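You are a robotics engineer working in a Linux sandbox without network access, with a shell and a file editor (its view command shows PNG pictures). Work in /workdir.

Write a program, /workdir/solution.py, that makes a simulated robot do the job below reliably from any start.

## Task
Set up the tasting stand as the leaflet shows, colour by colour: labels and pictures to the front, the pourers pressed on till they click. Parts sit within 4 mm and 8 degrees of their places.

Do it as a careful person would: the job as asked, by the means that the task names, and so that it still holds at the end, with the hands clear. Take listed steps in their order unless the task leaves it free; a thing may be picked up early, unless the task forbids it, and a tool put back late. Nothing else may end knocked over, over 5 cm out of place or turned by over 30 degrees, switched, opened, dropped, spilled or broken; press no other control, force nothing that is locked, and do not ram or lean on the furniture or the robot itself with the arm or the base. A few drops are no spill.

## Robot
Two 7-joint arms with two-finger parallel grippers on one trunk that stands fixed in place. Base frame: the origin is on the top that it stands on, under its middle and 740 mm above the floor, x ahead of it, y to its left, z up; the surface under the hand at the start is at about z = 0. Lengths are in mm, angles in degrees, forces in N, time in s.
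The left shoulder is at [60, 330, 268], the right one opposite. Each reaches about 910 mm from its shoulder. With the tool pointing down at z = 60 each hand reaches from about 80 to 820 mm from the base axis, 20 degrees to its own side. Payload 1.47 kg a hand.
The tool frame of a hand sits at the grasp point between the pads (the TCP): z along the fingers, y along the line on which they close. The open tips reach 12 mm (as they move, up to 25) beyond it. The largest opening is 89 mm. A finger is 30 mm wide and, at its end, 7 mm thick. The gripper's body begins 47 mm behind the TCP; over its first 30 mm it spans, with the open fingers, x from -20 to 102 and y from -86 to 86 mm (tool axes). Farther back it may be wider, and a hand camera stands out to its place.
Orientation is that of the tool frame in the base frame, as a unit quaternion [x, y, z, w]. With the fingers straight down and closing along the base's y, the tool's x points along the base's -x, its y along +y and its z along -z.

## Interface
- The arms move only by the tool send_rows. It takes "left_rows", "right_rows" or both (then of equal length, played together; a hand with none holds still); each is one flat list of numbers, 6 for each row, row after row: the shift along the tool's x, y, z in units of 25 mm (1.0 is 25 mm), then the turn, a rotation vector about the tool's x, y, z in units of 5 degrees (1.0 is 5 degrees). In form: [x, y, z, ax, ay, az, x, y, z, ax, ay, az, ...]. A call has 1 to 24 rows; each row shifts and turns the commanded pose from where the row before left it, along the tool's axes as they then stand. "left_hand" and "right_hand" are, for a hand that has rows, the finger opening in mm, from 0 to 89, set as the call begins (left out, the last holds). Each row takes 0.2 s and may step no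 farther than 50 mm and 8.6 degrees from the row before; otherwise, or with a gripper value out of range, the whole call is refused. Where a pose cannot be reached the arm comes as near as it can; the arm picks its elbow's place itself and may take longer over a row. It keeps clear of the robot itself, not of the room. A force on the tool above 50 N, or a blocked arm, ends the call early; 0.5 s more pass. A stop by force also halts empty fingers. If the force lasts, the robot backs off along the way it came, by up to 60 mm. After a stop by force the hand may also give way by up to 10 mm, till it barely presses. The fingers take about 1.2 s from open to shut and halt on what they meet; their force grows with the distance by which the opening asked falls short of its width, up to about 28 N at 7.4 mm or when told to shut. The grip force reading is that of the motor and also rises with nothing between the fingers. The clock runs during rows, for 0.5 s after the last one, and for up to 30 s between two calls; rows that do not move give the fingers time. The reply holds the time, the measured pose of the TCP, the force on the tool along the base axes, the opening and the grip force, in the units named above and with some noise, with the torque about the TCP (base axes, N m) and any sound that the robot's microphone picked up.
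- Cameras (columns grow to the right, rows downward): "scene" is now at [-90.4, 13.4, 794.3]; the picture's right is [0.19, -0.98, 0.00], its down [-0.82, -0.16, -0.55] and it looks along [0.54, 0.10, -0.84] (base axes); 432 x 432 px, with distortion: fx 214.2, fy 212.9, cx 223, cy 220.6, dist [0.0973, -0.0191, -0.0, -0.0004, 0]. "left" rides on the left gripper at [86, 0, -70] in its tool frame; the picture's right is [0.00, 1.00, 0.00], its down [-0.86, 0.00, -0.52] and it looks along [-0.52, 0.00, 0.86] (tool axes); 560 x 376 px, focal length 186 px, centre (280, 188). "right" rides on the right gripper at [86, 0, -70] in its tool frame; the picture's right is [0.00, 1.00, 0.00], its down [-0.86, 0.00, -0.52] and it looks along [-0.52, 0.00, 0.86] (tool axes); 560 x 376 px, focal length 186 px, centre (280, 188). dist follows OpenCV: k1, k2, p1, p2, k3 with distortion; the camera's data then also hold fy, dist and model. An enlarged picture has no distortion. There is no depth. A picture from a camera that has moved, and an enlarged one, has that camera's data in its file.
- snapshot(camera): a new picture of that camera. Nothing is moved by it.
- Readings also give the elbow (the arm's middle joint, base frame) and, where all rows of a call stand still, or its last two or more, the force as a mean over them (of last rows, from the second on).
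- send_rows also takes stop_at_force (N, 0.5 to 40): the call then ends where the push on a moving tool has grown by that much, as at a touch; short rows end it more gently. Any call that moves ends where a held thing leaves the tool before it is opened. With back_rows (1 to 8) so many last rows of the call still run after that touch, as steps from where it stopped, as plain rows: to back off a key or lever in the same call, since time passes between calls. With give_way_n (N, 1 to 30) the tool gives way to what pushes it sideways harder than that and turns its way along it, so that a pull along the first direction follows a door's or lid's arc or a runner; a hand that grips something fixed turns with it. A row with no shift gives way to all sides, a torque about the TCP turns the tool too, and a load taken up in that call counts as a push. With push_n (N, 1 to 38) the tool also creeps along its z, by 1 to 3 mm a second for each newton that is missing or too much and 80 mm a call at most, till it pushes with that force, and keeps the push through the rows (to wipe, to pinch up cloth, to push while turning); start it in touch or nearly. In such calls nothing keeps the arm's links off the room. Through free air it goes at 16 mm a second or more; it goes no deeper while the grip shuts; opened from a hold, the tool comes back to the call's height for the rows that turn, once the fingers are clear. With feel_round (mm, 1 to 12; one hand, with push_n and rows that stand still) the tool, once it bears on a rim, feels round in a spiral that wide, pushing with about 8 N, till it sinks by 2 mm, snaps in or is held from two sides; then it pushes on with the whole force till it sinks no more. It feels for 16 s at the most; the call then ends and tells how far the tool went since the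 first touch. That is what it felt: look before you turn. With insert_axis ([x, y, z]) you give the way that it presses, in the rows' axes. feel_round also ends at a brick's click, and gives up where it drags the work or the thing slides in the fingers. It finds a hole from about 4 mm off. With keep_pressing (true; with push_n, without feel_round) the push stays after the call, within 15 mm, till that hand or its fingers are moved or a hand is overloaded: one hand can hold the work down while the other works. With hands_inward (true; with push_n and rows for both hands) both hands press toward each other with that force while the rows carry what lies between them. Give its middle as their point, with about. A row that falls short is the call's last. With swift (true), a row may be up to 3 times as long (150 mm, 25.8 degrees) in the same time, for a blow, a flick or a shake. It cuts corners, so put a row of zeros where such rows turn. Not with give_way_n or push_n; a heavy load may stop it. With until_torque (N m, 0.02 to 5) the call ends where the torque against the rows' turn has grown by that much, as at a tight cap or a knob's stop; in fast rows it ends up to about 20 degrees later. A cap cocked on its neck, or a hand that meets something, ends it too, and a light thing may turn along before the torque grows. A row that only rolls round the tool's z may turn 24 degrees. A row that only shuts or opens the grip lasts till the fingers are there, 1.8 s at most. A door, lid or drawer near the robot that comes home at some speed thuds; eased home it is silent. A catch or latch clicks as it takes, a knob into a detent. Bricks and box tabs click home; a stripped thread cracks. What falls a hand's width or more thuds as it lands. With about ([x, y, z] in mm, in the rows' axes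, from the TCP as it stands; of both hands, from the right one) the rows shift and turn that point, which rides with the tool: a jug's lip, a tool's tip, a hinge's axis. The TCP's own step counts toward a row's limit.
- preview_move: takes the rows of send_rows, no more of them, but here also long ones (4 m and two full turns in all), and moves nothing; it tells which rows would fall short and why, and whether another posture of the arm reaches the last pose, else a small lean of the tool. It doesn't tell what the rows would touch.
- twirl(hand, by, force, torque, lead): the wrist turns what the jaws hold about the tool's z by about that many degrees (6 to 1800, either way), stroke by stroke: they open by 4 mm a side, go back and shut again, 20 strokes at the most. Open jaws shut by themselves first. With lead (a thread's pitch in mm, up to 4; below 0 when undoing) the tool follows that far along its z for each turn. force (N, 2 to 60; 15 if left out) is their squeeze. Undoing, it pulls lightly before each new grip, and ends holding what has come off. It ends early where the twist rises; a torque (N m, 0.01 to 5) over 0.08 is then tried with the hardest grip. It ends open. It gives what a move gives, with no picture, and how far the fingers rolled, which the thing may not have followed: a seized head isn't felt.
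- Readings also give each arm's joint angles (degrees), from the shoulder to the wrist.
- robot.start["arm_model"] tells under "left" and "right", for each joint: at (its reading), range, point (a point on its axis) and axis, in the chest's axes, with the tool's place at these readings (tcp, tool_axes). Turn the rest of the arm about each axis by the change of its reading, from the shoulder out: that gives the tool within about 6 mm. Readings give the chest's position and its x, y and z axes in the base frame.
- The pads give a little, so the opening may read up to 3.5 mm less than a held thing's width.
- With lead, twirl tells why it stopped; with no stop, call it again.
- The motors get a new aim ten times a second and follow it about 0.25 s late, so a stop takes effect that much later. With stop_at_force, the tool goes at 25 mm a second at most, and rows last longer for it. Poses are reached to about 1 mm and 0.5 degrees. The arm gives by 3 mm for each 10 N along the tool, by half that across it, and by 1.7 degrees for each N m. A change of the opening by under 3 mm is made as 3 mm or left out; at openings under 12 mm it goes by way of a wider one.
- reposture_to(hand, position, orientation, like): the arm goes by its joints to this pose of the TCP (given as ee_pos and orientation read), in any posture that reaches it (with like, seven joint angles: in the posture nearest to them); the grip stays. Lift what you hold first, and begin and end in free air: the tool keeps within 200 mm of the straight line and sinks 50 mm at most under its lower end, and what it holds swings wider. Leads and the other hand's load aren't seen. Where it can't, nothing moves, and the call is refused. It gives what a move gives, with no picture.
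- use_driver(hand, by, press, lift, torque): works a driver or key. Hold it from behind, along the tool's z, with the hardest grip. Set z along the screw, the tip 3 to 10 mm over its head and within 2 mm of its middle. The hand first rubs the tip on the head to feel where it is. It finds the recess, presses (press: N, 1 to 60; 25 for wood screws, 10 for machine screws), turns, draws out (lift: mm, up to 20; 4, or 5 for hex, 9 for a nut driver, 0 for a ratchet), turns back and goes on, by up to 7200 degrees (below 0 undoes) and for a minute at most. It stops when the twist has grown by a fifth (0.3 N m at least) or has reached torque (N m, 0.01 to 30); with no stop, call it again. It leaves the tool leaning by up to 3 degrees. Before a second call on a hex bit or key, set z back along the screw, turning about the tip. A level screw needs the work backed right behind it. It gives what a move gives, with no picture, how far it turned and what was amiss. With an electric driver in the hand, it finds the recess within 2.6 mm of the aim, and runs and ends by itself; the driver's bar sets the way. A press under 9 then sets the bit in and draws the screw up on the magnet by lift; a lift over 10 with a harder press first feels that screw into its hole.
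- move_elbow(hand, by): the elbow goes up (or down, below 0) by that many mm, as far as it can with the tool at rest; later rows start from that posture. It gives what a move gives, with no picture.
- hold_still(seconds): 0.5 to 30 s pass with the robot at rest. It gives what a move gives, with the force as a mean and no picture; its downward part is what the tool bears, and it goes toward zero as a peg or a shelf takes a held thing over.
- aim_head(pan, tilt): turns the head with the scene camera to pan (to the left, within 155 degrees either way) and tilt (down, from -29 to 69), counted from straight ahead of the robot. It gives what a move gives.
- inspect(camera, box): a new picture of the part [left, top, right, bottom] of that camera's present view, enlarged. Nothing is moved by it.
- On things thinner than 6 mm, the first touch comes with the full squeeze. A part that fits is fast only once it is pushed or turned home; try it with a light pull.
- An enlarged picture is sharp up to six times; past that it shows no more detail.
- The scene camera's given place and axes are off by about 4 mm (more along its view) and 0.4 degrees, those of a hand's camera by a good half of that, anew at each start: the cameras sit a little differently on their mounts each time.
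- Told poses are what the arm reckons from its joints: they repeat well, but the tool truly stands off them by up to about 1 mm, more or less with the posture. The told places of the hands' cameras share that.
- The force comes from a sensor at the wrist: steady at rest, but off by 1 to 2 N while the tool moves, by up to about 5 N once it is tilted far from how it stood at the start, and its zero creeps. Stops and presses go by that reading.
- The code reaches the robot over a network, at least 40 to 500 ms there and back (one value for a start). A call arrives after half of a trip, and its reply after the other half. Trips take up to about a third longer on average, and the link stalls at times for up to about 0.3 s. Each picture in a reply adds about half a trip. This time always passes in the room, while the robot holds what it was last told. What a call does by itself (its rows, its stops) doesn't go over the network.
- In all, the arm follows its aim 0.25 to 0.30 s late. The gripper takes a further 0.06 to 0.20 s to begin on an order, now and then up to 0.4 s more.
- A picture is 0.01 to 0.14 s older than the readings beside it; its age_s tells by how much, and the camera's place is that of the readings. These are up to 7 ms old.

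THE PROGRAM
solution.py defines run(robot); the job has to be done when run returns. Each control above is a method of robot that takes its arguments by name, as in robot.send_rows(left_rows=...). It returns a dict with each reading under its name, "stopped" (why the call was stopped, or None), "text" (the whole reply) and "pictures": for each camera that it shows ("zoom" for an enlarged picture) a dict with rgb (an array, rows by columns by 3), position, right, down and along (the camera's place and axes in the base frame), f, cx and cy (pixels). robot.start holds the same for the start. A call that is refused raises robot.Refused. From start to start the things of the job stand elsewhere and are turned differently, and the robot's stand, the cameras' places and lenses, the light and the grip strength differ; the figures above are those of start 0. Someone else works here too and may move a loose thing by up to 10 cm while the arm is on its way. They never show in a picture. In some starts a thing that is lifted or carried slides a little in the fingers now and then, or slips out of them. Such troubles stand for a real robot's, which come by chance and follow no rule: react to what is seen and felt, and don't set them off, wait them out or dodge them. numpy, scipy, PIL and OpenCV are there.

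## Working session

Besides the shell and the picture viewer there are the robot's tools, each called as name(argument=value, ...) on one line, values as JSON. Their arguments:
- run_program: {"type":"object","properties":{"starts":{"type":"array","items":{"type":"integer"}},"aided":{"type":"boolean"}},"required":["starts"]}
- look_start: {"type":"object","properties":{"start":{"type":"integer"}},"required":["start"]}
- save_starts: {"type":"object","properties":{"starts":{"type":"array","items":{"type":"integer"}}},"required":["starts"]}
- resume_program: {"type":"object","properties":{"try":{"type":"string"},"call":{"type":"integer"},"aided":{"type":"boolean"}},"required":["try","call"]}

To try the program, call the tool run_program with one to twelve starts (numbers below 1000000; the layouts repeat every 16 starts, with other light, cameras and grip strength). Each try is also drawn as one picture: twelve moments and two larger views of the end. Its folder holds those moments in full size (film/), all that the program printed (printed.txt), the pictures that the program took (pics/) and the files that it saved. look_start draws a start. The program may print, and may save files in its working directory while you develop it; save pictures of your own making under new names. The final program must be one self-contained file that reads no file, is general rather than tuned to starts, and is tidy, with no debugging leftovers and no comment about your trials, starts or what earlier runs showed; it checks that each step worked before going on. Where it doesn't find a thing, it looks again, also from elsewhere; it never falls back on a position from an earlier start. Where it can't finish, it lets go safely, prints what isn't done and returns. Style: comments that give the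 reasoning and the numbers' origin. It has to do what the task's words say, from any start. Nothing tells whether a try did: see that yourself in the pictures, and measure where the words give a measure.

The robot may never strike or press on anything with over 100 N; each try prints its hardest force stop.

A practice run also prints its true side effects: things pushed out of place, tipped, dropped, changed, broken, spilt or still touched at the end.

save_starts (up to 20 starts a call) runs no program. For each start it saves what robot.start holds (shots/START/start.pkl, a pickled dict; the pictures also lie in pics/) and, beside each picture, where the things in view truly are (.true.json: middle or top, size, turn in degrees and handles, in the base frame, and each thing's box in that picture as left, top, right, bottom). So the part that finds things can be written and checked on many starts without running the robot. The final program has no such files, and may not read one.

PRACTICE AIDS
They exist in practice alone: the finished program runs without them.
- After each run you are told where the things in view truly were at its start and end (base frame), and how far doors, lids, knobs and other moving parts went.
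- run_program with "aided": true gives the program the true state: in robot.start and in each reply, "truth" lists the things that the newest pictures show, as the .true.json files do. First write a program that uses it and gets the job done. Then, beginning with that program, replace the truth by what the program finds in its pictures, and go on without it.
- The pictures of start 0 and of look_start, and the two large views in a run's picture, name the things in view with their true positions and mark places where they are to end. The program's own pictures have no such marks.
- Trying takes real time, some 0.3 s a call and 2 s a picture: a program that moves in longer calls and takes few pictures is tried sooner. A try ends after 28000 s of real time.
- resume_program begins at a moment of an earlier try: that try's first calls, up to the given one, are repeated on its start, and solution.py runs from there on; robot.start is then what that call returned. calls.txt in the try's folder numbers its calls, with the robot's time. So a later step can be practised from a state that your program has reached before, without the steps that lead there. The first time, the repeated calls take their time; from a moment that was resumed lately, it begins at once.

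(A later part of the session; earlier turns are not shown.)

```bash
cd /workdir; cat src/c_view.py src/d_world.py
```

```text
# ----------------------------------------------------------------------------- pictures

# A hand camera in the tool's axes (x to the picture's right, y down it, z along the view).
CAMERA_MOUNT = shift(86, 0, -70) @ spin("y", -31.08) @ spin("z", 90)
PICTURE_SIZE = np.array([560, 376])
FOCAL_LENGTH = 186
SEAT_ERROR = (1.5, 1.5, 3.0, 0.2, 0.2, 0.2)     # how far off a hand camera is said to sit

# Tints are (log R/G, log B/G) against the grey table, so brightness and colour cast drop
# out. Each material is a line of tints, measured in pictures from glare to full colour.
TINTS = {
    "yellow": ((0.0, -0.42), (0.03, -1.05), (0.03, -1.8)),
    "orange": ((0.33, -0.14), (0.45, -0.4), (0.55, -0.85), (0.9, -1.2)),
    "green": ((-0.15, -0.1), (-0.35, -0.52), (-0.6, -1.0)),
    "blue": ((-0.22, 0.2), (-0.72, 0.39), (-1.4, 0.6)),
    "oak": ((0.17, -0.2), (0.27, -0.42)),           # the stand
    "pine": ((0.07, -0.14), (0.1, -0.27)),          # the boards that the parts come on
    "grey": ((0.02, -0.02), (-0.03, 0.08)),         # table, walls and paper
    "navy": ((-0.2, 0.45), (-0.6, 0.95)),           # the window frame
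}
COLOURS = ("yellow", "orange", "green", "blue")
TINT_STEP, TINT_LIMIT = 0.02, 2.0
TINT_WEIGHT = 1.3   # at an edge, tint counts for more than brightness: shadows don't change it


def tint_tables():
    """For each material, how likely it is at each tint: the nearest line wins, softly."""
    steps = np.arange(-TINT_LIMIT, TINT_LIMIT + TINT_STEP, TINT_STEP)
    tints = grid(steps, steps)
    weights = {}
    for name, line in TINTS.items():
        dots = np.concatenate([np.linspace(a, b, 25) for a, b in zip(line, line[1:])])
        weights[name] = np.exp(-length(tints[:, None] - dots).min(1) / 0.03)
    total = sum(weights.values())
    return {name: (weight / total).reshape(len(steps), -1).astype(np.float32)
            for name, weight in weights.items()}


TINT_TABLES = tint_tables()


class Camera:
    """A hand camera, with what has been learned about its seat and its colour cast."""

    def __init__(self, arm):
        self.arm = arm
        self.seat = np.eye(4)       # its true pose in the axes of its told pose
        self.cast = np.zeros(2)     # the tint in which it shows the grey table

    def enlarged(self, low, size):
        box = [int(edge) for edge in (*low, *(low + size))]
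        return self.arm.link.call("inspect", camera=self.arm.side, box=box)["pictures"]["zoom"]

    def snapshot(self):
        return self.arm.link.call("snapshot", camera=self.arm.side)["pictures"][self.arm.side]

    def wide_view(self):
        """The whole view at twice the detail, from four quarters brought to one exposure."""
        if self.arm.load is None and self.arm.opening < FULL_OPEN - 10:
            self.arm.set_fingers(FULL_OPEN)     # they hide less that way
        whole = self.snapshot()
        rgb = cv2.resize(whole["rgb"], None, fx=2, fy=2).astype(np.float32)
        width, height = PICTURE_SIZE
        for left, top in itertools.product((0, width), (0, height)):
            quarter = self.enlarged(np.array([left, top]) // 2, PICTURE_SIZE // 2)["rgb"]
            place = rgb[top:top + height, left:left + width]
            place[:] = quarter * (place.mean() / quarter.mean())
        doubled = {name: 2 * whole[name] for name in ("f", "cx", "cy")}
        return View(self, {**whole, **doubled, "rgb": rgb.clip(0, 255).astype(np.uint8)})

    def close_view(self, points):
        """The part of the view that holds these points, enlarged."""
        local = carry(inverse(self.arm.tool @ CAMERA_MOUNT), points)
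        pixels = local[:, :2] / local[:, 2:].clip(20) * FOCAL_LENGTH + PICTURE_SIZE / 2
        low, high = pixels.min(0).clip(0, PICTURE_SIZE), pixels.max(0).clip(0, PICTURE_SIZE)
        share = max(((high - low) / PICTURE_SIZE).max(), 0.2)
        if share > 0.9:
            return View(self, self.snapshot())
        size = np.round(PICTURE_SIZE * share)
        low = np.round((low + high - size) / 2).clip(0, PICTURE_SIZE - size)
        return View(self, self.enlarged(low, size))

    def learn_cast(self, views):
        """Takes the commonest tint of the table top in these views as grey."""
        spots = grid(range(60, 700, 8), range(-480, 600, 8), [0])
        tints = np.concatenate([view.at(view.tint, spots)[view.at(view.seen, spots) > 0]
                                for view in views])
        # Wood is warmer than the table, so the search begins among the cooler tints.
        self.cast = np.array([np.percentile(tints[:, 0], 35), np.percentile(tints[:, 1], 65)])
        for _ in range(20):
            weights = np.exp(-(length(tints - self.cast) / 0.04) ** 2)
            self.cast = weights @ tints / weights.sum()
        for view in views:
            view.maps.clear()


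class View:
    """One picture with its camera's pose, and maps of which material shows where."""

    def __init__(self, camera, picture):
        self.camera = camera
        self.rgb = picture["rgb"]
        self.told = shift(*picture["position"])
        axes = np.array([picture["right"], picture["down"], picture["along"]]).T
        self.told[:3, :3] = Rotation.from_matrix(axes).as_matrix()
        # The told centre counts from the picture's corner, array indices from a pixel's middle.
        self.lens = np.array([[picture["f"], 0, picture["cx"] - 0.5],
                              [0, picture["f"], picture["cy"] - 0.5], [0, 0, 1]])
        logs = np.log(cv2.GaussianBlur(self.rgb.astype(np.float32), (0, 0), 0.9) + 4)
        self.light = logs.max(2)
        self.contrast = np.dstack([logs.mean(2), TINT_WEIGHT * (logs[..., ::2] - logs[..., 1:2])])
        self.maps = {}      # only the one last asked for is kept: they take much memory
        self.seen = 1 - self.outline(self.own_arm(camera.arm))
        self.seen[[0, -1]] = self.seen[:, [0, -1]] = 0

    @staticmethod
    def own_arm(arm):
        """Convex pieces that cover the camera's own arm and gripper, with 2 mm to spare."""
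        inner, tip = arm.opening / 2, fingertip(arm.opening)
        linkage = knuckles(arm.opening)[:, None] + grid((-11, 11), (-11, 11), (-11, 11))
        finger = [np.r_[grid((-17, 17), (inner - 2.5, inner + 15), (tip - 42, tip - 11)),
                        grid((-17, 17), (inner - 2.5, inner + 9), [tip + 2])],
                  np.r_[linkage.reshape(-1, 3), grid((-16, 16), [inner / 2 + 2], [-55])]]
        pieces = finger + [piece * (1, -1, 1) for piece in finger]
        pieces.append(grid((-20, 23), (-48, 48), (-70, -48)))
        ball = 1.2 * unit(grid(*[(-1, 0, 1)] * 3))
        links = arm.link_balls(arm.frames([arm.joints]))[0, :, None] + LINK_BALLS[:, 4:, None] * ball
        return [carry(arm.tool, piece) for piece in pieces] + list(links)

    @property
    def pose(self):
        return self.told @ self.camera.seat

    @property
    def tint(self):
        return self.contrast[..., 1:] / TINT_WEIGHT

    @property
    def eye(self):
        return self.pose[:3, 3]

    def pixels(self, points, pose=None):
        rays = carry(inverse(self.pose if pose is None else pose), points)
        rays[..., 2] = rays[..., 2].clip(1)
        return (rays @ self.lens.T)[..., :2] / rays[..., 2:]

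    def at(self, image, points):
        """The image's values where these points show; its rim stands for all beyond it."""
        last = np.array(image.shape[1::-1]) - 1
        pixels = np.round(self.pixels(points)).clip(0, last).astype(int)
        return image[pixels[..., 1], pixels[..., 0]]

    def sees(self, points, screens):
        """Which points are in the picture, with none of these solids in front of them."""
        seen = self.at(self.seen, points) > 0
        if len(screens) and seen.any():
            steps = np.linspace(2, 13, 24)[:, None] ** 2
            sights = points[seen, None] + unit(self.eye - points[seen])[:, None] * steps
            seen[seen] = distance(screens, sights).min(1) > 1
        return seen

    def outline(self, pieces):
        """A mask of convex pieces, each given by its corners."""
        mask = np.zeros(self.rgb.shape[:2], np.uint8)
        for piece in pieces:
            local = carry(inverse(self.pose), piece)
            ahead, behind = local[local[:, 2] > 10, None], local[local[:, 2] <= 10]
            if len(ahead):      # what lies behind the camera is cut off 10 mm before it
                cuts = ahead + (behind - ahead) * (10 - ahead[..., 2:]) / (behind - ahead)[..., 2:]
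                pixels = self.pixels(np.r_[ahead[:, 0], cuts.reshape(-1, 3)], np.eye(4))
                hull = cv2.convexHull(pixels.astype(np.float32))
                cv2.fillConvexPoly(mask, np.round(hull).astype(np.int32), 1)
        return mask.astype(np.float32)

    def shows(self, material):
        """How likely each pixel is to show the material; zero behind the own hand."""
        if material not in self.maps:
            tint = (self.tint - self.camera.cast.astype(np.float32)).clip(-TINT_LIMIT, TINT_LIMIT)
            if material == "black":     # it has about a third of the picture's middle brightness
                level = np.median(self.light[::4, ::4][self.seen[::4, ::4] > 0])
                plain = ((0.3 - length(tint)) / 0.12).clip(0, 1)
                likely = ((level - self.light - 0.55) / 0.35).clip(0, 1) * plain
            else:
                index = np.round((tint + TINT_LIMIT) / TINT_STEP).astype(np.int16)
                likely = TINT_TABLES[material][index[..., 0], index[..., 1]]
            self.maps = {material: (likely * self.seen).astype(np.float32)}
        return self.maps[material]


def panel(pose, across, up, step, layer=0):
    """Patches over a rectangle in a pose's x-z plane, facing its -y.

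    A patch is its middle, its normal times its area, and the layer that it should match.
    """
    counts = [max(1, round((high - low) / step)) for low, high in (across, up)]
    x, z = (np.linspace(*span, 2 * count + 1)[1::2] for span, count in zip((across, up), counts))
    middles = carry(pose, grid(x, [0], z))
    area = np.ptp(across) * np.ptp(up) / len(middles)
    return np.c_[middles, np.tile([*(-pose[:3, 1] * area), layer], (len(middles), 1))]


def lid(height, along_x, along_y, step, layer=0):
    """Patches over a level rectangle, facing up."""
    return panel(shift(z=height) @ spin("x", -90), along_x, along_y, step, layer)


def casing(half_x, half_y, bottom, top, step):
    """Patches over the four sides and the bottom of a box."""
    sides = [panel(spin("z", turn) @ shift(y=-depth), (-width, width), (bottom, top), step)
             for turn, (width, depth) in zip((0, 90, 180, 270), [(half_x, half_y), (half_y, half_x)] * 2)]
    return sides + [panel(shift(z=bottom) @ spin("x", 90), (-half_x, half_x), (-half_y, half_y), step)]


def lathe(profile, step, layer=0):
    """Patches over a turned shape; its (radius, z) profile runs up the outside."""
    patches = []
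    for start, end in zip(np.array(profile), np.array(profile[1:])):
        count = max(1, round(length(end - start) / step))
        wider, higher = (end - start) / count
        for radius, z in np.linspace(start, end, 2 * count + 1)[1::2]:
            ways = ring(1, 1, max(3, round(2 * np.pi * radius / step)))
            normals = ways * (higher, higher, -wider) * 2 * np.pi * radius / len(ways)
            patches.append(np.c_[ways * (radius, radius, z), normals, np.full(len(ways), layer)])
    return np.concatenate(patches)


class Match:
    """Scores poses of a patch model by what the pictures show where its patches would be.

    Each view brings a stack of layers, positive where they suit the thing and negative
    where they don't. The score is their sum over the area (mm^2) turned to the cameras.

    For a loose part that area is taken as it covers the table behind it, so that standing
    and lying compare fairly. And as its glossy faces mirror the table at a slant, they then
    count less against a pose.
    """

    def __init__(self, patches, views, layers, loose=False):
        self.patches = np.concatenate(patches).astype(np.float32)
        self.views, self.loose = views, loose
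        self.layers = [np.asarray(stack, np.float32) for stack in layers]

    def __call__(self, poses):
        if len(poses) > 200:
            return np.concatenate([self(poses[i:i + 200]) for i in range(0, len(poses), 200)])
        middles, normals = self.patches[:, :3], self.patches[:, 3:6]
        layer = self.patches[:, 6].astype(np.int32)
        back = inverse(poses)
        ground = carry(poses, [middles.mean(0)])[:, 0] * (1, 1, 0)
        total = np.zeros(len(poses))
        for view, layers in zip(self.views, self.layers):
            eyes = carry(back, [view.eye])[:, 0].astype(np.float32)
            squares = (eyes ** 2).sum(1)[:, None] - 2 * eyes @ middles.T + (middles ** 2).sum(1)
            squares = squares.clip(50 ** 2)
            areas = (eyes @ normals.T - (middles * normals).sum(1)).clip(0) / np.sqrt(squares)
            onto = (view.lens @ (inverse(view.pose) @ poses)[:, :3]).astype(np.float32)
            rays = onto[:, :, :3] @ middles.T + onto[:, :, 3:]
            depth = rays[:, 2].clip(1)
            _, height, width = layers.shape
            columns = (rays[:, 0] / depth + 0.5).clip(0, width - 1).astype(np.int32)
            rows = (rays[:, 1] / depth + 0.5).clip(0, height - 1).astype(np.int32)
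            values = layers.ravel()[(layer * height + rows) * width + columns]
            if self.loose:
                values = np.maximum(values, values * areas / length(normals))
                areas *= length(ground - view.eye)[:, None] ** 2 / squares
            total += (values * areas * (depth > 1)).sum(1)
        return total


def climb(score, pose, spread, rounds=9, tries=70):
    """The best pose near a first guess, and its score, by a shrinking random search.

    spread is how far to search at first: three shifts and three turns, in the base's axes.
    """
    spread, middle = np.array(spread, float), np.zeros(6)
    place = shift(*pose[:3, 3])
    best = pose, -np.inf
    for _ in range(rounds):
        changes = middle + RANDOM.normal(size=(tries, 6)) * spread
        changes[0] = middle
        poses = place @ twist(changes) @ inverse(place) @ pose
        scores = score(poses)
        order = np.argsort(-scores)[:tries // 7]
        if scores[order[0]] > best[1]:
            best = poses[order[0]], scores[order[0]]
        middle = changes[order].mean(0)
        spread = 0.35 * spread + 0.65 * changes[order].std(0)
    return best


def on_table(places):
    """Level poses from rows of x, y and turn."""
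    return shift(places[:, 0], places[:, 1]) @ spin("z", places[:, 2])


def search(score, poses, spread, keep=3):
    """Climbs from the best few of many poses."""
    best = poses[np.argsort(-score(poses))[:keep]]
    return max((climb(score, pose, spread) for pose in best), key=lambda found: found[1])


def ring(radius, z, count=32):
    angles = np.radians(np.arange(count) * 360 / count)
< truncated lines 304-402 >
...  pulls /= (pulls.sum(1, keepdims=True) + 0.3) * 10 * widths ** 2
            change = np.linalg.solve((levers.T * pulls.sum(1)) @ levers + np.diag(spreads ** -2),
                                     levers.T @ (pulls @ offsets) - so_far / spreads ** 2)
        pose = frame @ twist(change[:6]) @ inverse(pivot)
        for camera, correction in zip(seats, change[6:].reshape(-1, 6)):
            camera.seat = camera.seat @ twist(correction)
    # A short outline, such as a bottle's neck, tells nearly as much as a long one.
    counts = [len(probe.points) for probe in probes]
    return pose, np.average(fitting, weights=1 / (np.repeat(counts, counts) + 15))


# ---------------------------------------------------------------- the room and its things
# All sizes here were measured in pictures from the hand cameras.

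# The room's origin is the table's far right corner, where the two walls meet;
# its x points into the back wall and its y along it to the left.
TABLE_SIZE = (796, 1199)
FRAME_DEPTH, FRAME_WIDTH, FRAME_FOOT, FRAME_SPAN = 38, 57, 204, (44, 1150)
FURNITURE = (
    ((0, -500, -500), (500, 2500, 2000)),           # back wall
    ((-2000, -500, -500), (500, 0, 2000)),          # side wall
    ((-FRAME_DEPTH, FRAME_SPAN[0], FRAME_FOOT), (100, FRAME_SPAN[1], 2000)),    # window
    ((-283, 1190, 400), (100, 2500, 2000)),         # shelves
    ((-2000, -100, -500), (-890, 150, 2000)),       # door frame
    ((-700, 1230, -100), (100, 2500, 140)),         # what stands on the bench
)
# The leaflet's page, 420 by 305, leans back on an easel; its origin is its lower edge's middle.
LEAFLET_PAGE = shift(y=-96.5) @ spin("x", -29)


# The robot's own trunk (foot, pole and head), and the feet of its arms.
TRUNK = [block(np.eye(4), (-150, -65, 0), (60, 65, 150), 60),
         block(np.eye(4), (-130, -40, 0), (-5, 40, 950), 35),
         block(np.eye(4), (-180, -90, 680), (20, 90, 950), 60)]
FEET = [drum(shift(SHOULDER[0], side * SHOULDER[1]), 60, 0, 300) for side in (1, -1)]
# The robot lets no hand come nearer to a foot's axis than this, as preview_move tells.
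KEEP_OFF = [drum(shift(*foot[:2, 3]), radius, 0, top)
            for foot, _, _ in FEET for radius, top in ((84, 50), (78, 300))]

# The stand's origin is under its middle; its front is toward -y. Each of its four columns
# has a pocket for the bottle at the back, a well for the cup and a slot for the tile.
STAND_HALF, STAND_TOP = (145, 85), 38
COLUMNS = (-105, -35, 35, 105)
POCKET_Y, WELL_Y, SLOT_Y = 54, -6.2, -64.5
POCKET_FLOOR, WELL_FLOOR, SLOT_FLOOR = 14, 30, 26
POCKET_HALF, WELL_RADIUS, SLOT_HALF, BEVEL = 19.2, 18.35, (25.25, 5.4), 1.5
BOARD_HALF, BOARD_TOP = (90, 145), 9
# One board is a rack, with pegs for the pourers and pairs of rails for the tiles.
PEGS, RAILS = grid((-45, 45), (30, 100)), grid((-45, 45), (-40, -110))


# Two opposite faces: frames whose y runs from one to the other, their distance, the flat
# part of them (half its width, its bottom and top) and a price for using them at all.
Grip = namedtuple("Grip", "frames width half bottom top price")
ALL_ROUND = spin("z", np.arange(0, 360, 15))
END_TO_END = spin("x", (90, -90))


class Part:
    """A loose part. Its origin is the middle of its foot; its label or picture faces -y."""

    kind = ""
    height = 0
    symmetry = 0        # the turn after which its shape is the same; 0 if it is round
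    boxes = ()          # half width, half depth, bottom, top, radius of the upright edges
    cover = ()          # balls that hold it: x, y, z, radius
    rests = ()          # how it is tipped in the ways that it can lie
    skin = ()           # patches; those of layer 0 show its colour, those of layer 1 don't
    skin_top = 0        # up to where it has its colour
    vividness = 0.3     # at least this share of its skin shows that colour
    shells = ()         # convex bodies that give outlines, and whether each has its colour
    rims = ()           # closed lines on its top
    label = None        # points all over its label or picture, column by column
    grips = ()          # where it may be pinched
    seat = (0, 0)       # its y and z in a column of the stand
    depth = 0           # how far it goes into its seat
    proud = 2.0         # if it stands higher than this in its seat, it has caught on something

    def __init__(self, colour, pose=None):
        self.colour, self.pose = colour, pose
        self.last_place = None      # where it was before it went missing
        self.column = None          # the colour of the column in which it is seated
        self.attempts = self.failures = 0
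        self.bad_picks = []         # tool poses at which taking it has come to nothing
        self.laid_out = False       # whether it has been laid down so as to be stood up
        self.hemmed_in = False      # whether no hand could get at it
        self.clicked = False

    def __str__(self):
        return f"{self.colour} {self.kind}"

    @property
    def middle(self):
        return carry(self.pose, [(0, 0, self.height / 2)])[0]

    @property
    def upright(self):
        return lean(self.pose) < 20

    def lose(self, why):
        """Marks the part as missing, and returns the setback that tells of it."""
        self.last_place, self.pose, self.column = self.middle, None, None
        self.laid_out = self.clicked = False
        return Setback(f"the {self} {why}")

    def solids(self, margin=0.0, pose=None):
        return [block(self.pose if pose is None else pose, np.array([-x, -y, bottom]) - margin,
                      np.array([x, y, top]) + margin, max(rounding + margin, 0))
                for x, y, bottom, top, rounding in self.boxes]

    def balls(self, pose):
        balls = np.array(self.cover, float)
        return np.c_[carry(pose, balls[:, :3]), balls[:, 3]]

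    def pieces(self, margin, pose=None):
        """Convex pieces that hold it, for masking it in pictures."""
        return [carry(self.pose if pose is None else pose,
                      np.concatenate([oblong(x + margin, y + margin, z, max(rounding + margin, 0))
                                      for z in (bottom - margin, top + margin)]))
                for x, y, bottom, top, rounding in self.boxes]

    def lowered(self, poses, floor):
        """The poses, each at the height at which the part touches what is under it."""
        spine = np.concatenate([grid([0], [0], np.linspace(bottom, top, 7), [radius])
                                for _, radius, bottom, top, _ in self.boxes])
        points = carry(poses, spine[:, :3])
        lowest = points[..., 2] - spine[:, 3] * np.sin(np.radians(lean(poses)))[..., None]
        return shift(z=(floor(points) - lowest).max(-1)) @ poses

    def probes(self, view, pose, reach, screens):
        screens = screens + self.solids(-4, pose)[:1]
        probes = [EdgeProbe(view, pose, silhouette(body, view, pose, 2), reach,
                            self.colour if coloured else None, screens)
                  for body, coloured in self.shells]
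        if carry(inverse(pose), [view.eye])[0, 2] > self.height + 15:
            probes += [EdgeProbe(view, pose, trace(rim, 1.5), reach, None, screens)
                       for rim in self.rims]
        return probes


def turned(*profile):
    return np.concatenate([ring(radius, z) for radius, z in profile])


class Bottle(Part):
    kind, height, symmetry = "bottle", 126, 90
    skin_top, vividness = 100, 0.18
    boxes = ((18, 18, 0, 98, 4), (10, 10, 98, 126, 10))
    cover = ((0, 0, 16, 24), (0, 0, 40, 24), (0, 0, 63, 24), (0, 0, 86, 24), (0, 0, 115, 14))
    rests = (spin("y", 90), spin("y", 62))      # flat, and with its shoulder on the stand
    skin = (*casing(16, 16, 3, 92, 10), lathe(((17.5, 92), (9, 100)), 8),
            lathe(((9.3, 104), (9.3, 126), (0, 126)), 10, layer=1))
    shells = ((np.r_[oblong(17.3, 17.3, 0, 5), oblong(17.3, 17.3, 92, 5), ring(9.5, 101)], False),
              (np.r_[oblong(16.3, 16.3, 4, 3.5), oblong(16.3, 16.3, 92, 3.5), ring(9, 101)], True),
              (turned((9.3, 100), (9.3, 125.5)), False))
    rims = (ring(8.3, 126), oblong(17, 17, 90, 6))
    label = grid(range(-10, 11), [-17.5], range(44, 84)).reshape(21, -1, 3)
    grips = (Grip(ALL_ROUND[::6], 36, 13, 4, 90, 0), Grip(ALL_ROUND[::6], 20, 0, 102, 126, 1))
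    seat, depth = (POCKET_Y, POCKET_FLOOR), STAND_TOP - POCKET_FLOOR


class Pourer(Part):
    kind, height = "pourer", 54
    skin_top, vividness = 21, 0.45
    boxes = ((14, 14, 0, 22, 14), (4.5, 4.5, 22, 54, 4.5))
    cover = ((0, 0, 11, 17), (0, 0, 42, 13))
    rests = (spin("y", 90), spin("y", 107))     # on its cap alone, and on the spout's tip too
    skin = (lathe(((0, 0), (14, 0), (14, 19), (9, 22)), 6), lathe(((8.5, 22), (0, 29)), 6, layer=1))
    shells = ((turned((13.7, 0), (13.8, 19), (11.2, 21.5)), True),
              (turned((4, 28), (2, 53.7)), False))
    rims = (ring(8.7, 22),)
    grips = (Grip(ALL_ROUND, 28, 0, 0, 19, 0), Grip(ALL_ROUND[::6], 6.5, 0, 30, 54, 2))
    depth, proud = 14, 3.8      # it rests up to 2 mm high before the click
    seat = (POCKET_Y, POCKET_FLOOR + Bottle.height - depth)


class Cup(Part):
    kind, height = "cup", 50
    skin_top = 50
    boxes = ((18, 18, 0, 25, 18), (19.6, 19.6, 25, 50, 19.6))
    cover = ((0, 0, 15, 21), (0, 0, 36, 24))
    rests = (spin("y", 85), spin("y", 180))
    skin = (lathe(((0, 0), (15.5, 0), (19.7, 50), (16.5, 50)), 8),
            lathe(((16.5, 50), (0, 50)), 8, layer=1))
    shells = ((turned((15.9, 0.3), (19.9, 49.3), (19, 50)), True),)
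    rims = (ring(17.2, 49.7),)
    grips = (Grip(ALL_ROUND, 39.5, 0, 24, 50, 0), Grip(ALL_ROUND, 35.5, 0, 8, 25, 1.5),
             Grip(shift(z=25) @ END_TO_END, 50, 9, -9, 9, 1.5))
    seat, depth = (WELL_Y, WELL_FLOOR), STAND_TOP - WELL_FLOOR


class Tile(Part):
    kind, height, symmetry = "tile", 42, 180
    skin_top = 42
    boxes = ((24, 4.5, 0, 42, 1),)
    cover = tuple(grid((-12, 12), [0], (11, 31), [15]))
    rests = (spin("y", 90), spin("x", -90))     # on its side, and flat
    skin = (*casing(24, 4.5, 0, 42, 7), lid(42, (-24, 24), (-4.5, 4.5), 5))
    shells = ((np.r_[oblong(22.8, 3.3, 0), oblong(23.9, 4.4, 1.2, 1.5),
                     oblong(23.9, 4.4, 40.8, 1.5), oblong(22.8, 3.3, 42)], True),)
    label = grid(range(-10, 11), [-4.5], range(12, 31)).reshape(21, -1, 3)
    header = grid(range(-10, 11), [-4.5], range(31, 41)).reshape(21, -1, 3)    # blank if upside down
    grips = (Grip(ALL_ROUND[::12], 9, 23, 1, 41, 0), Grip(ALL_ROUND[6::12], 48, 4, 1, 41, 1),
             Grip(shift(z=21) @ END_TO_END, 42, 23, -4, 4, 1))
    seat, depth = (SLOT_Y, SLOT_FLOOR), STAND_TOP - SLOT_FLOOR


class World:
    """What has been seen so far."""

    def __init__(self):
        self.room = self.leaflet = self.stand = self.rack = None
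        self.columns = {}   # each colour's x on the stand
        self.boards, self.parts = [], []
        self.mirages = []   # (kind of part, place) where a close look has found none
        self.doubt = 0      # how far the furniture may be from where it is thought to be
        self.surveyed = False
        self.unsure = False     # whether things at the stand were not as thought

    def leaflet_solid(self):
        """The page, with the 5 mm by which its place is in doubt. The easel is open behind it."""
        return block(self.leaflet @ LEAFLET_PAGE, (-215, -3, -3), (215, 8, 310))

    def stand_solid(self):
        x, y = STAND_HALF
        return block(self.stand, (-x, -y, 0), (x, y, STAND_TOP))

    def floor(self, points):
        """The height of what lies under these points: table, board or stand."""
        heights = np.zeros(points.shape[:-1])
        tops = [(board, BOARD_HALF, BOARD_TOP) for board in self.boards]
        for pose, half, top in tops + [(self.stand, STAND_HALF, STAND_TOP)]:
            heights[(np.abs(carry(inverse(pose), points)[..., :2]) < half).all(-1)] = top
        return heights

    def screens(self, without=()):
        """What may stand between a camera and a part."""
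        return [self.stand_solid(), self.leaflet_solid()] + [
            solid for part in self.known() if part not in without for solid in part.solids()]

    def ground(self):
        """The table and the boards."""
        x, y = BOARD_HALF
        return [block(self.room, (-2000, -500, -500), (500, 2500, 0))] + [
            block(board, (-x, -y, 0), (x, y, BOARD_TOP)) for board in self.boards]

    def fixtures(self):
        doubt = np.array([self.doubt, self.doubt, 0])
        return [*TRUNK, self.leaflet_solid()] + [block(self.room, low - doubt, high + doubt)
                                                 for low, high in FURNITURE]

    def things(self, without=()):
        """All that stands on the ground or round it."""
        solids = self.fixtures()
        if not self.surveyed:       # a bottle may stand anywhere on the table
            return solids + [block(self.room, (-TABLE_SIZE[0], 0, 0), (0, TABLE_SIZE[1], 140))]
        solids += [drum(self.rack @ shift(*peg), 9.5, 0, 18) for peg in PEGS]
        solids += [block(self.rack @ shift(*rail), (-22, -11, 0), (22, 11, 18)) for rail in RAILS]
        return solids + self.screens(without)

    def solids(self, without=()):
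        return self.ground() + self.things(without)

    def seat(self, part, colour):
        return self.stand @ shift(self.columns[colour], *part.seat)

    def seated(self, kind, colour):
        return next((part for part in self.parts
                     if isinstance(part, kind) and part.column == colour), None)

    def column_under(self, part):
        """The colour of a column in whose seat the part stands, whichever way it faces."""
        for colour in self.columns:
            off = inverse(self.seat(part, colour)) @ part.pose
            if length(off[:2, 3]) < 4 and abs(off[2, 3]) < part.proud + 0.5 and lean(off) < 6:
                return colour
        return None

    def free_columns(self, part):
        """The columns into which a part may go.

        A pourer fits any bottle that has none. The outer ones are the easiest to get at,
        so they are kept for last.
        """
        if not isinstance(part, Pourer):
            return [part.colour]
        taken = [other.column or self.column_under(other) for other in self.known()
                 if isinstance(other, Pourer) and other is not part]
        return sorted((colour for colour in self.columns
                       if self.seated(Bottle, colour) and colour not in taken),
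                      key=lambda colour: abs(self.columns[colour]))

    def known(self):
        return [part for part in self.parts if part.pose is not None]

    def loose(self):
        return [part for part in self.known() if not part.column]

    def move_stand(self, pose):
        for part in self.parts:
            if part.column:
                part.pose = pose @ inverse(self.stand) @ part.pose
        self.stand = pose
```

```bash
cd /workdir; cat src/e_find.py
```

```text
# ------------------------------------------------------------------------ finding things

# Merits: outlines fit by 0.45 to 0.85 in the right pose, and mostly by under 0.3 in thin air.
FAINT, GOOD_FIT, SURE = 0.2, 0.33, 0.42


def find_room(views, guess):
    """The room's pose, from the blue window frame on the wall behind the table."""
    face = shift(x=-FRAME_DEPTH) @ spin("z", -90)      # its x runs toward the side wall
    (right, left), low, high = FRAME_SPAN, FRAME_FOOT, FRAME_FOOT + FRAME_WIDTH
    patches = [panel(face, (-left, -right), (low, high), 14),
               panel(face, (-left, FRAME_WIDTH - left), (high, 480), 14),
               panel(face, (-right - FRAME_WIDTH, -right), (high, 480), 14),
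               panel(face, (-left, -right), (low - 28, low), 14, layer=1),
               panel(face, (-right, 28 - right), (low, 400), 14, layer=1),
               panel(face, (-left - 28, -left), (low, 400), 14, layer=1)]
    layers = [(view.shows("navy") - 0.2 * view.seen, -view.shows("navy")) for view in views]
    match = Match(patches, views, layers)
    middle = shift(y=(left + right) / 2)                # turned about this, it settles sooner
    poses = guess @ middle @ on_table(grid(range(-45, 61, 15), range(-120, 121, 30),
                                           range(-8, 9, 2)))
    pose, score = search(lambda poses: match(poses @ inverse(middle)), poses, (15, 20, 0, 0, 0, 1.5))
    return pose @ inverse(middle), score


def fit_room(views, world):
    """The room's exact pose, from the table's two free edges and the feet of the two walls."""
    depth, width = TABLE_SIZE
    rim = trace(np.array([(0, 0, 0), (-depth, 0, 0), (-depth, width, 0), (0, width, 0.0)]), 6)
    free = (rim[:, 0] < 1 - depth) | (rim[:, 1] > width - 1)
    screens = [world.leaflet_solid(), *TRUNK]

    def probes_at(pose, reach):
        return [EdgeProbe(view, pose, rim[chosen], reach, material, screens)
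                for view in views for chosen, material in ((free, "grey"), (~free, None))]

    return fit_edges(probes_at, world.room, (20, 20, 0, 0, 0, 2), (36, 18, 9),
                     shift(-depth / 2, width / 2))


def find_leaflet(views):
    """The leaflet's pose, from where the brown drawings lie on its white page."""
    page = LEAFLET_PAGE
    drawings = (((59, 196), (27, 109)), ((-80, 35), (28, 80)), ((-185, -112), (180, 213)))
    margins = (((-208, 208), (2, 16)), ((-208, -198), (16, 300)), ((199, 208), (16, 300)),
               ((47, 56), (16, 140)), ((56, 199), (113, 145)), ((-198, -96), (75, 105)),
               ((-198, -100), (140, 168)), ((-198, -100), (224, 245)))
    patches = [panel(page, *spans, 11) for spans in drawings]
    patches += [panel(page, *spans, 11, layer=1) for spans in margins]
    inks = [view.seen - view.shows("grey") for view in views]
    match = Match(patches, views, [(ink - 0.3 * view.seen, -1.3 * ink)
                                   for view, ink in zip(views, inks)])
    # It stands somewhere ahead, with its page more or less toward the robot.
    places = grid(range(420, 780, 16), range(-400, 401, 16), range(-50, 51, 5))
    poses = spin("z", places[:, 2]) @ shift(places[:, 0], places[:, 1]) @ spin("z", -90)
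    return search(match, poses, (12, 12, 0, 0, 0, 3))


def table_places(room, step, turns):
    """Level poses all over the table."""
    return room @ on_table(grid(np.arange(-step / 2, -TABLE_SIZE[0], -step),
                                np.arange(step / 2, TABLE_SIZE[1], step), turns))


def stand_openings(bevel, z):
    shapes = ((POCKET_Y, oblong(POCKET_HALF + bevel, POCKET_HALF + bevel, z)),
              (WELL_Y, ring(WELL_RADIUS + bevel, z)),
              (SLOT_Y, oblong(SLOT_HALF[0] + bevel, SLOT_HALF[1] + bevel, z)))
    return [loop + (x, y, 0) for x in COLUMNS for y, loop in shapes]


def fit_stand(views, pose, screens=(), reaches=(6, 3), seats=()):
    """Fits the rim of the stand's top, and the upper and lower edges of its openings' bevels."""
    upper = stand_openings(BEVEL, STAND_TOP) + [oblong(*STAND_HALF, STAND_TOP)]
    upper = np.concatenate([trace(loop, 4) for loop in upper])
    lower = np.concatenate([trace(loop, 4) for loop in stand_openings(0, STAND_TOP - BEVEL)])
    bevels = np.cross((0, 0, 1), lower[:, 3:]) + (0, 0, 1)

    def probes_at(pose, reach):
        probes = []
        for view in views:
            sights = unit(carry(inverse(pose), [view.eye]) - lower[:, :3])
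            lines = np.r_[upper, lower[(sights * bevels).sum(1) > 0.6]]
            probes.append(EdgeProbe(view, pose, lines, reach, screens=screens))
        return probes

    return fit_edges(probes_at, pose, (10, 10, 0, 0, 0, 5), reaches, seats=seats)


def find_stand(views, room):
    """The stand's rough pose: an oak top with four coloured discs and a row of dark pockets."""
    x, y = STAND_HALF
    patches = [lid(STAND_TOP, (-x, x), span, 19) for span in ((-y, WELL_Y - 22), (WELL_Y + 22, y))]
    for column in COLUMNS:
        across = (column - 14, column + 14)
        patches += [lid(WELL_FLOOR + 4, across, (WELL_Y - 14, WELL_Y + 14), 9, layer=1),
                    lid(STAND_TOP, across, (POCKET_Y - 17, POCKET_Y + 3), 10, layer=2),
                    lid(STAND_TOP, across, (-POCKET_Y - 3, -POCKET_Y + 17), 10, layer=3)]
    layers = []
    for view in views:
        coloured = sum(view.shows(colour) for colour in COLOURS)
        shade = (np.median(view.light) - view.light) * view.shows("oak")
        layers.append(np.array([view.shows("oak") - 0.5 * view.shows("grey"),
                                4 * coloured - 2 * view.seen, 2 * shade, -2 * shade]))
    rough = Match([np.concatenate(patches)[::5]], views, layers)
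    poses = table_places(room, 22, range(0, 180, 10))
    poses = poses[np.argsort(-rough(poses))[:4]]
    return search(Match(patches, views, layers), np.r_[poses, poses @ spin("z", 180)],
                  (10, 10, 0, 0, 0, 5), keep=8)


def read_columns(views, stand):
    """Which colour belongs in which column, from the discs in the wells."""
    discs = carry(stand, ring(8, WELL_FLOOR, 8) + grid(COLUMNS, [WELL_Y], [0])[:, None])
    amounts = [sum(view.at(view.shows(colour), discs).mean(1) for view in views)
               for colour in COLOURS]
    _, numbers = linear_sum_assignment(amounts, maximize=True)
    return {colour: COLUMNS[number] for colour, number in zip(COLOURS, numbers)}


def find_boards(views, room):
    """The two pine boards that the parts come on."""
    x, y = BOARD_HALF
    patches = [lid(BOARD_TOP, (-x, x), (-y, y), 12)]
    layers = [[view.shows("pine") - 1.2 * view.shows("grey") - 0.1 * view.shows("oak")]
              for view in views]
    match = Match(patches, views, layers)
    poses = table_places(room, 30, range(0, 180, 15))
    scores = Match([patches[0][::7]], views, layers)(poses)
    rim = trace(oblong(x, y, BOARD_TOP), 4)
    boards = []
    for _ in range(2):
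        rough, _ = search(match, poses[np.argsort(-scores)[:10]], (12, 12, 0, 0, 0, 6))
        boards.append(fit_edges(lambda pose, reach: [EdgeProbe(view, pose, rim, reach) for view in views],
                                rough, (10, 10, 0, 0, 0, 5), (12, 6, 4))[0])
        scores[length(poses[:, :2, 3] - rough[:2, 3]) < 2 * y] = -np.inf
    return boards


def open_table(view, world, known=()):
    """Where a view shows the table top, less all that has a part's colours without being one."""
    table = carry(world.room, grid((6 - TABLE_SIZE[0], 30), (-30, TABLE_SIZE[1] - 6), [0]))
    x, y = STAND_HALF
    decoys = [*map(corners, TRUNK), carry(world.leaflet @ LEAFLET_PAGE, grid((-205, 205), [0], (18, 305))),
              carry(world.stand, grid((-x, x), (-y - 1, -y + 1), (4, STAND_TOP - 4)))]
    decoys += [carry(world.stand, loop) for loop in stand_openings(3, STAND_TOP)]
    decoys += [piece for part in known for piece in part.pieces(3)]
    return view.seen * view.outline([table]) * (1 - view.outline(decoys))


def colour_layers(view, colour, world, without):
    """Layers for the skin of a part of this colour, and last the mask that they are cut to.

    Another colour says nothing: that part may stand in front.
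    """
    known = [part for part in world.known()
             if part not in without and colour in (part.colour, "black")]
    mask, own = open_table(view, world, known), view.shows(colour)
    bare = (view.shows("grey") + view.shows("pine") + view.shows("oak")) * (1 - own)
    return np.array([(own - 0.35 * bare) * mask, -0.5 * own * mask, mask])


def colour_spots(views, layers, colour, world):
    """Up to twelve places over which several views show a colour."""
    spots = table_places(world.room, 8, [0])[:, :3, 3]
    spots[:, 2] = world.floor(spots)
    points = spots + grid([0], [0], (10, 18) if colour == "black" else (8, 24, 42, 90))[:, None]
    steep = [(4 * unit(view.eye - spots)[:, 2] - 1.6).clip(0, 1) for view in views]
    hits = np.array([weight * view.at(cv2.blur(view.shows(colour) * stack[-1], (11, 11)), points)
                     for view, stack, weight in zip(views, layers, steep)])
    chances = sum(weight * view.at(stack[-1], points)
                  for view, stack, weight in zip(views, layers, steep))
    votes = ((hits.sum(0) - hits.max(0)) / (chances - 0.5).clip(1)).max(0)
    if colour == "black":       # a shadow is long or wide, a pourer isn't
        votes -= 1.7 * cv2.blur(votes.reshape(-1, round(TABLE_SIZE[1] / 8)), (9, 9)).ravel()
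    votes[distance(world.fixtures() + FEET, spots) < 10] = 0
    found = []
    while len(found) < 12 and votes.max() > 0.12:
        found.append(spots[votes.argmax()])
        votes[length(spots - found[-1]) < 36] = 0
    return found


def settle(part, match, world, spot):
    """For each way a part can stand or lie near a spot, the pose that suits its colour best."""
    def resting(middles):
        return part.lowered(middles @ shift(z=-part.height / 2), world.floor)

    found = []
    for tip in (np.eye(4), *part.rests):
        level = abs(tip[2, 2]) > 0.9
        places = grid((-16, -8, 0, 8, 16), (-16, -8, 0, 8, 16),
                      range(0, max(part.symmetry, 1) if level else 360, 20))
        middle, _ = search(lambda middles: match(resting(middles)),
                           shift(*spot[:2]) @ on_table(places) @ tip,
                           (5, 5, 0, 0, 0, 9), keep=1 if level else 2)
        found.append(resting(middle))
    return found


def fit_part(part, views, pose, screens, freedom=None, reaches=(6, 3, 2), axes=np.eye(4)):
    """A part's exact pose near a rough one, from its outlines, and the share of them that fits."""
    if freedom is None:
        freedom = (6, 6, 1, 0, 0, 12) if lean(pose) < 1 else (6, 6, 4, 6, 6, 12)
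    pivot = shift(z=part.height / 2)
    pivot[:3, :3] = pose[:3, :3].T @ axes[:3, :3]
    return fit_edges(lambda pose, reach: [probe for view in views
                                          for probe in part.probes(view, pose, reach, screens)],
                     pose, freedom, reaches, pivot)


def pin_down(part, views, layers, world, spot):
    """The best pose for a part near a spot, and its merit.

    That is the share of its outlines that fits, lessened if little of its colour shows.
    """
    match = Match(part.skin, views, layers, loose=True)
    guesses = settle(part, match, world, spot)
    guesses = [guess for guess, score in zip(guesses, match(np.array(guesses))) if score > 0]
    if not guesses:
        part.debug = 0, 0
        return np.eye(4), 0.0
    # Colour alone hardly tells which end is which, nor how a square body is turned.
    end_over_end = shift(z=part.skin_top) @ spin("y", 180)
    guesses += [part.lowered(guess @ end_over_end @ spin("z", 180), world.floor)
                for guess in guesses if abs(lean(guess) - 90) < 6]
    if part.symmetry and lean(guesses[0]) < 1:
        guesses += list(guesses[0] @ spin("z", (-30, -15, 15, 30, 45)))
    poses, shares = zip(*[fit_part(part, views, guess, world.screens([part])) for guess in guesses])
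    colours = match(np.array(poses))
    best = np.argmax(np.array(shares) + 0.3 * colours / np.abs(colours).max().clip(1))
    covered = Match(part.skin, views, [(stack[-1], 0 * stack[-1]) for stack in layers], loose=True)
    filled = colours[best] / (covered(poses[best][None])[0] + 300)
    part.debug = shares[best], filled
    return poses[best], shares[best] * np.clip(filled / part.vividness, 0, 1)


def print_on(label, pose, views, screens):
    """How much print shows where a label would be in this pose; NaN if no view tells.

    Print changes from line to line, whereas glare and mirror images are broad or run
    lengthwise. The measure is the mean change for each mm up the face.
    """
    points = carry(pose, label)
    middle = points.mean((0, 1))
    facing = [-pose[:3, 1] @ unit(view.eye - middle)
              * (view.sees(points[::4, ::4].reshape(-1, 3), screens).mean() > 0.9) for view in views]
    if max(facing) < 0.25:
        return np.nan
    view = views[np.argmax(facing)]
    face = cv2.remap(view.contrast, view.pixels(points).astype("f4"), None, cv2.INTER_LINEAR)
    return np.median(length(np.diff(cv2.blur(face, (3, 1)), axis=1)).clip(0, 0.1).mean(1))


def colour_share(part, views, world):
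    """How much of a part's place has its colour, in the best view; NaN if none shows it well."""
    patches = np.concatenate(part.skin)
    patches = patches[patches[:, 6] == 0]
    points, normals = carry(part.pose, patches[:, :3]), unit(patches[:, 3:6]) @ part.pose[:3, :3].T
    shares = []
    for view in views:
        if length(view.eye - part.middle) < 2.2 * view.lens[0, 0]:      # 2.2 mm to a pixel
            facing = points[(normals * unit(view.eye - points)).sum(1) > 0.3]
            seen = view.sees(facing, world.screens([part]))
            if seen.sum() > 4 + len(facing) / 2:
                shares.append(view.at(view.shows(part.colour), facing[seen]).mean())
    return max(shares, default=np.nan)


def confirm(part, views, world):
    """The exact pose and the merit of a part that is thought to stand in a seat."""
    pose, share = fit_part(part, views, part.pose, world.screens([part]), (1.5, 1.5, 1, 0, 0, 3),
                           (3, 2))
    return pose, share * (colour_share(part, views, world) > 0.1)


def offers_for(kinds, colour, views, world):
    """Yields parts of these kinds in the poses that might be theirs, each with its merit."""
    layers = {view: colour_layers(view, colour, world, ()) for view in views}
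    for spot in colour_spots(views, layers.values(), colour, world):
        near = [view for view in views if view.sees(spot[None] + (0, 0, 20), world.screens())[0]]
        near = sorted(near, key=lambda view: length(view.eye - spot))[:4]
        for offer in [kind(colour) for kind in kinds if len(near) > 1]:
            offer.pose, merit = pin_down(offer, near, [layers[view] for view in near], world, spot)
            if not any(clash(offer, part) for part in world.known()):
                yield offer, merit
    for kind in kinds:      # the seats are masked in the layers, but a part may have dropped in
        for column in world.free_columns(kind(colour)):
            offer = kind(colour, world.seat(kind, column))
            offer.debug = (0, 0)
            yield offer, confirm(offer, views, world)[1]


def find_parts(views, world, least_merit):
    """Gives rough poses to the missing parts that show well enough in these views."""
    for colour in (*COLOURS, "black"):
        missing = [part for part in world.parts if part.pose is None and part.colour == colour]
        if not missing:
            continue
        merits = {}
        for offer, merit in offers_for(dict.fromkeys(map(type, missing)), colour, views, world):
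            merit *= 0.7 ** sum(kind is type(offer) and length(place - offer.middle) < 25
                                for kind, place in world.mirages)
            if merit > least_merit:
                merits[offer] = merit
        for part, offer in share_out(missing, merits).items():
            part.pose = offer.pose
            part.debug = merits[offer], *offer.debug


def clash(one, other):
    """Whether two parts would fill some of the same space."""
    return any(distance(a.solids(), np.r_[b.balls(b.pose)[:, :3], [b.middle]]).min() < 3
               for a, b in ((one, other), (other, one)))


def share_out(parts, merits):
    """An offer for as many parts as can have one, such that no two clash."""
    def in_order(order):
        chosen = {}
        for part in order:
            free = [offer for offer in merits if type(offer) is type(part)
                    and not any(clash(offer, taken) for taken in chosen.values())]
            if free:
                chosen[part] = max(free, key=merits.get)
        return chosen

    return max(map(in_order, itertools.permutations(parts)),
               key=lambda chosen: sum(merits[offer] - FAINT for offer in chosen.values()))
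```

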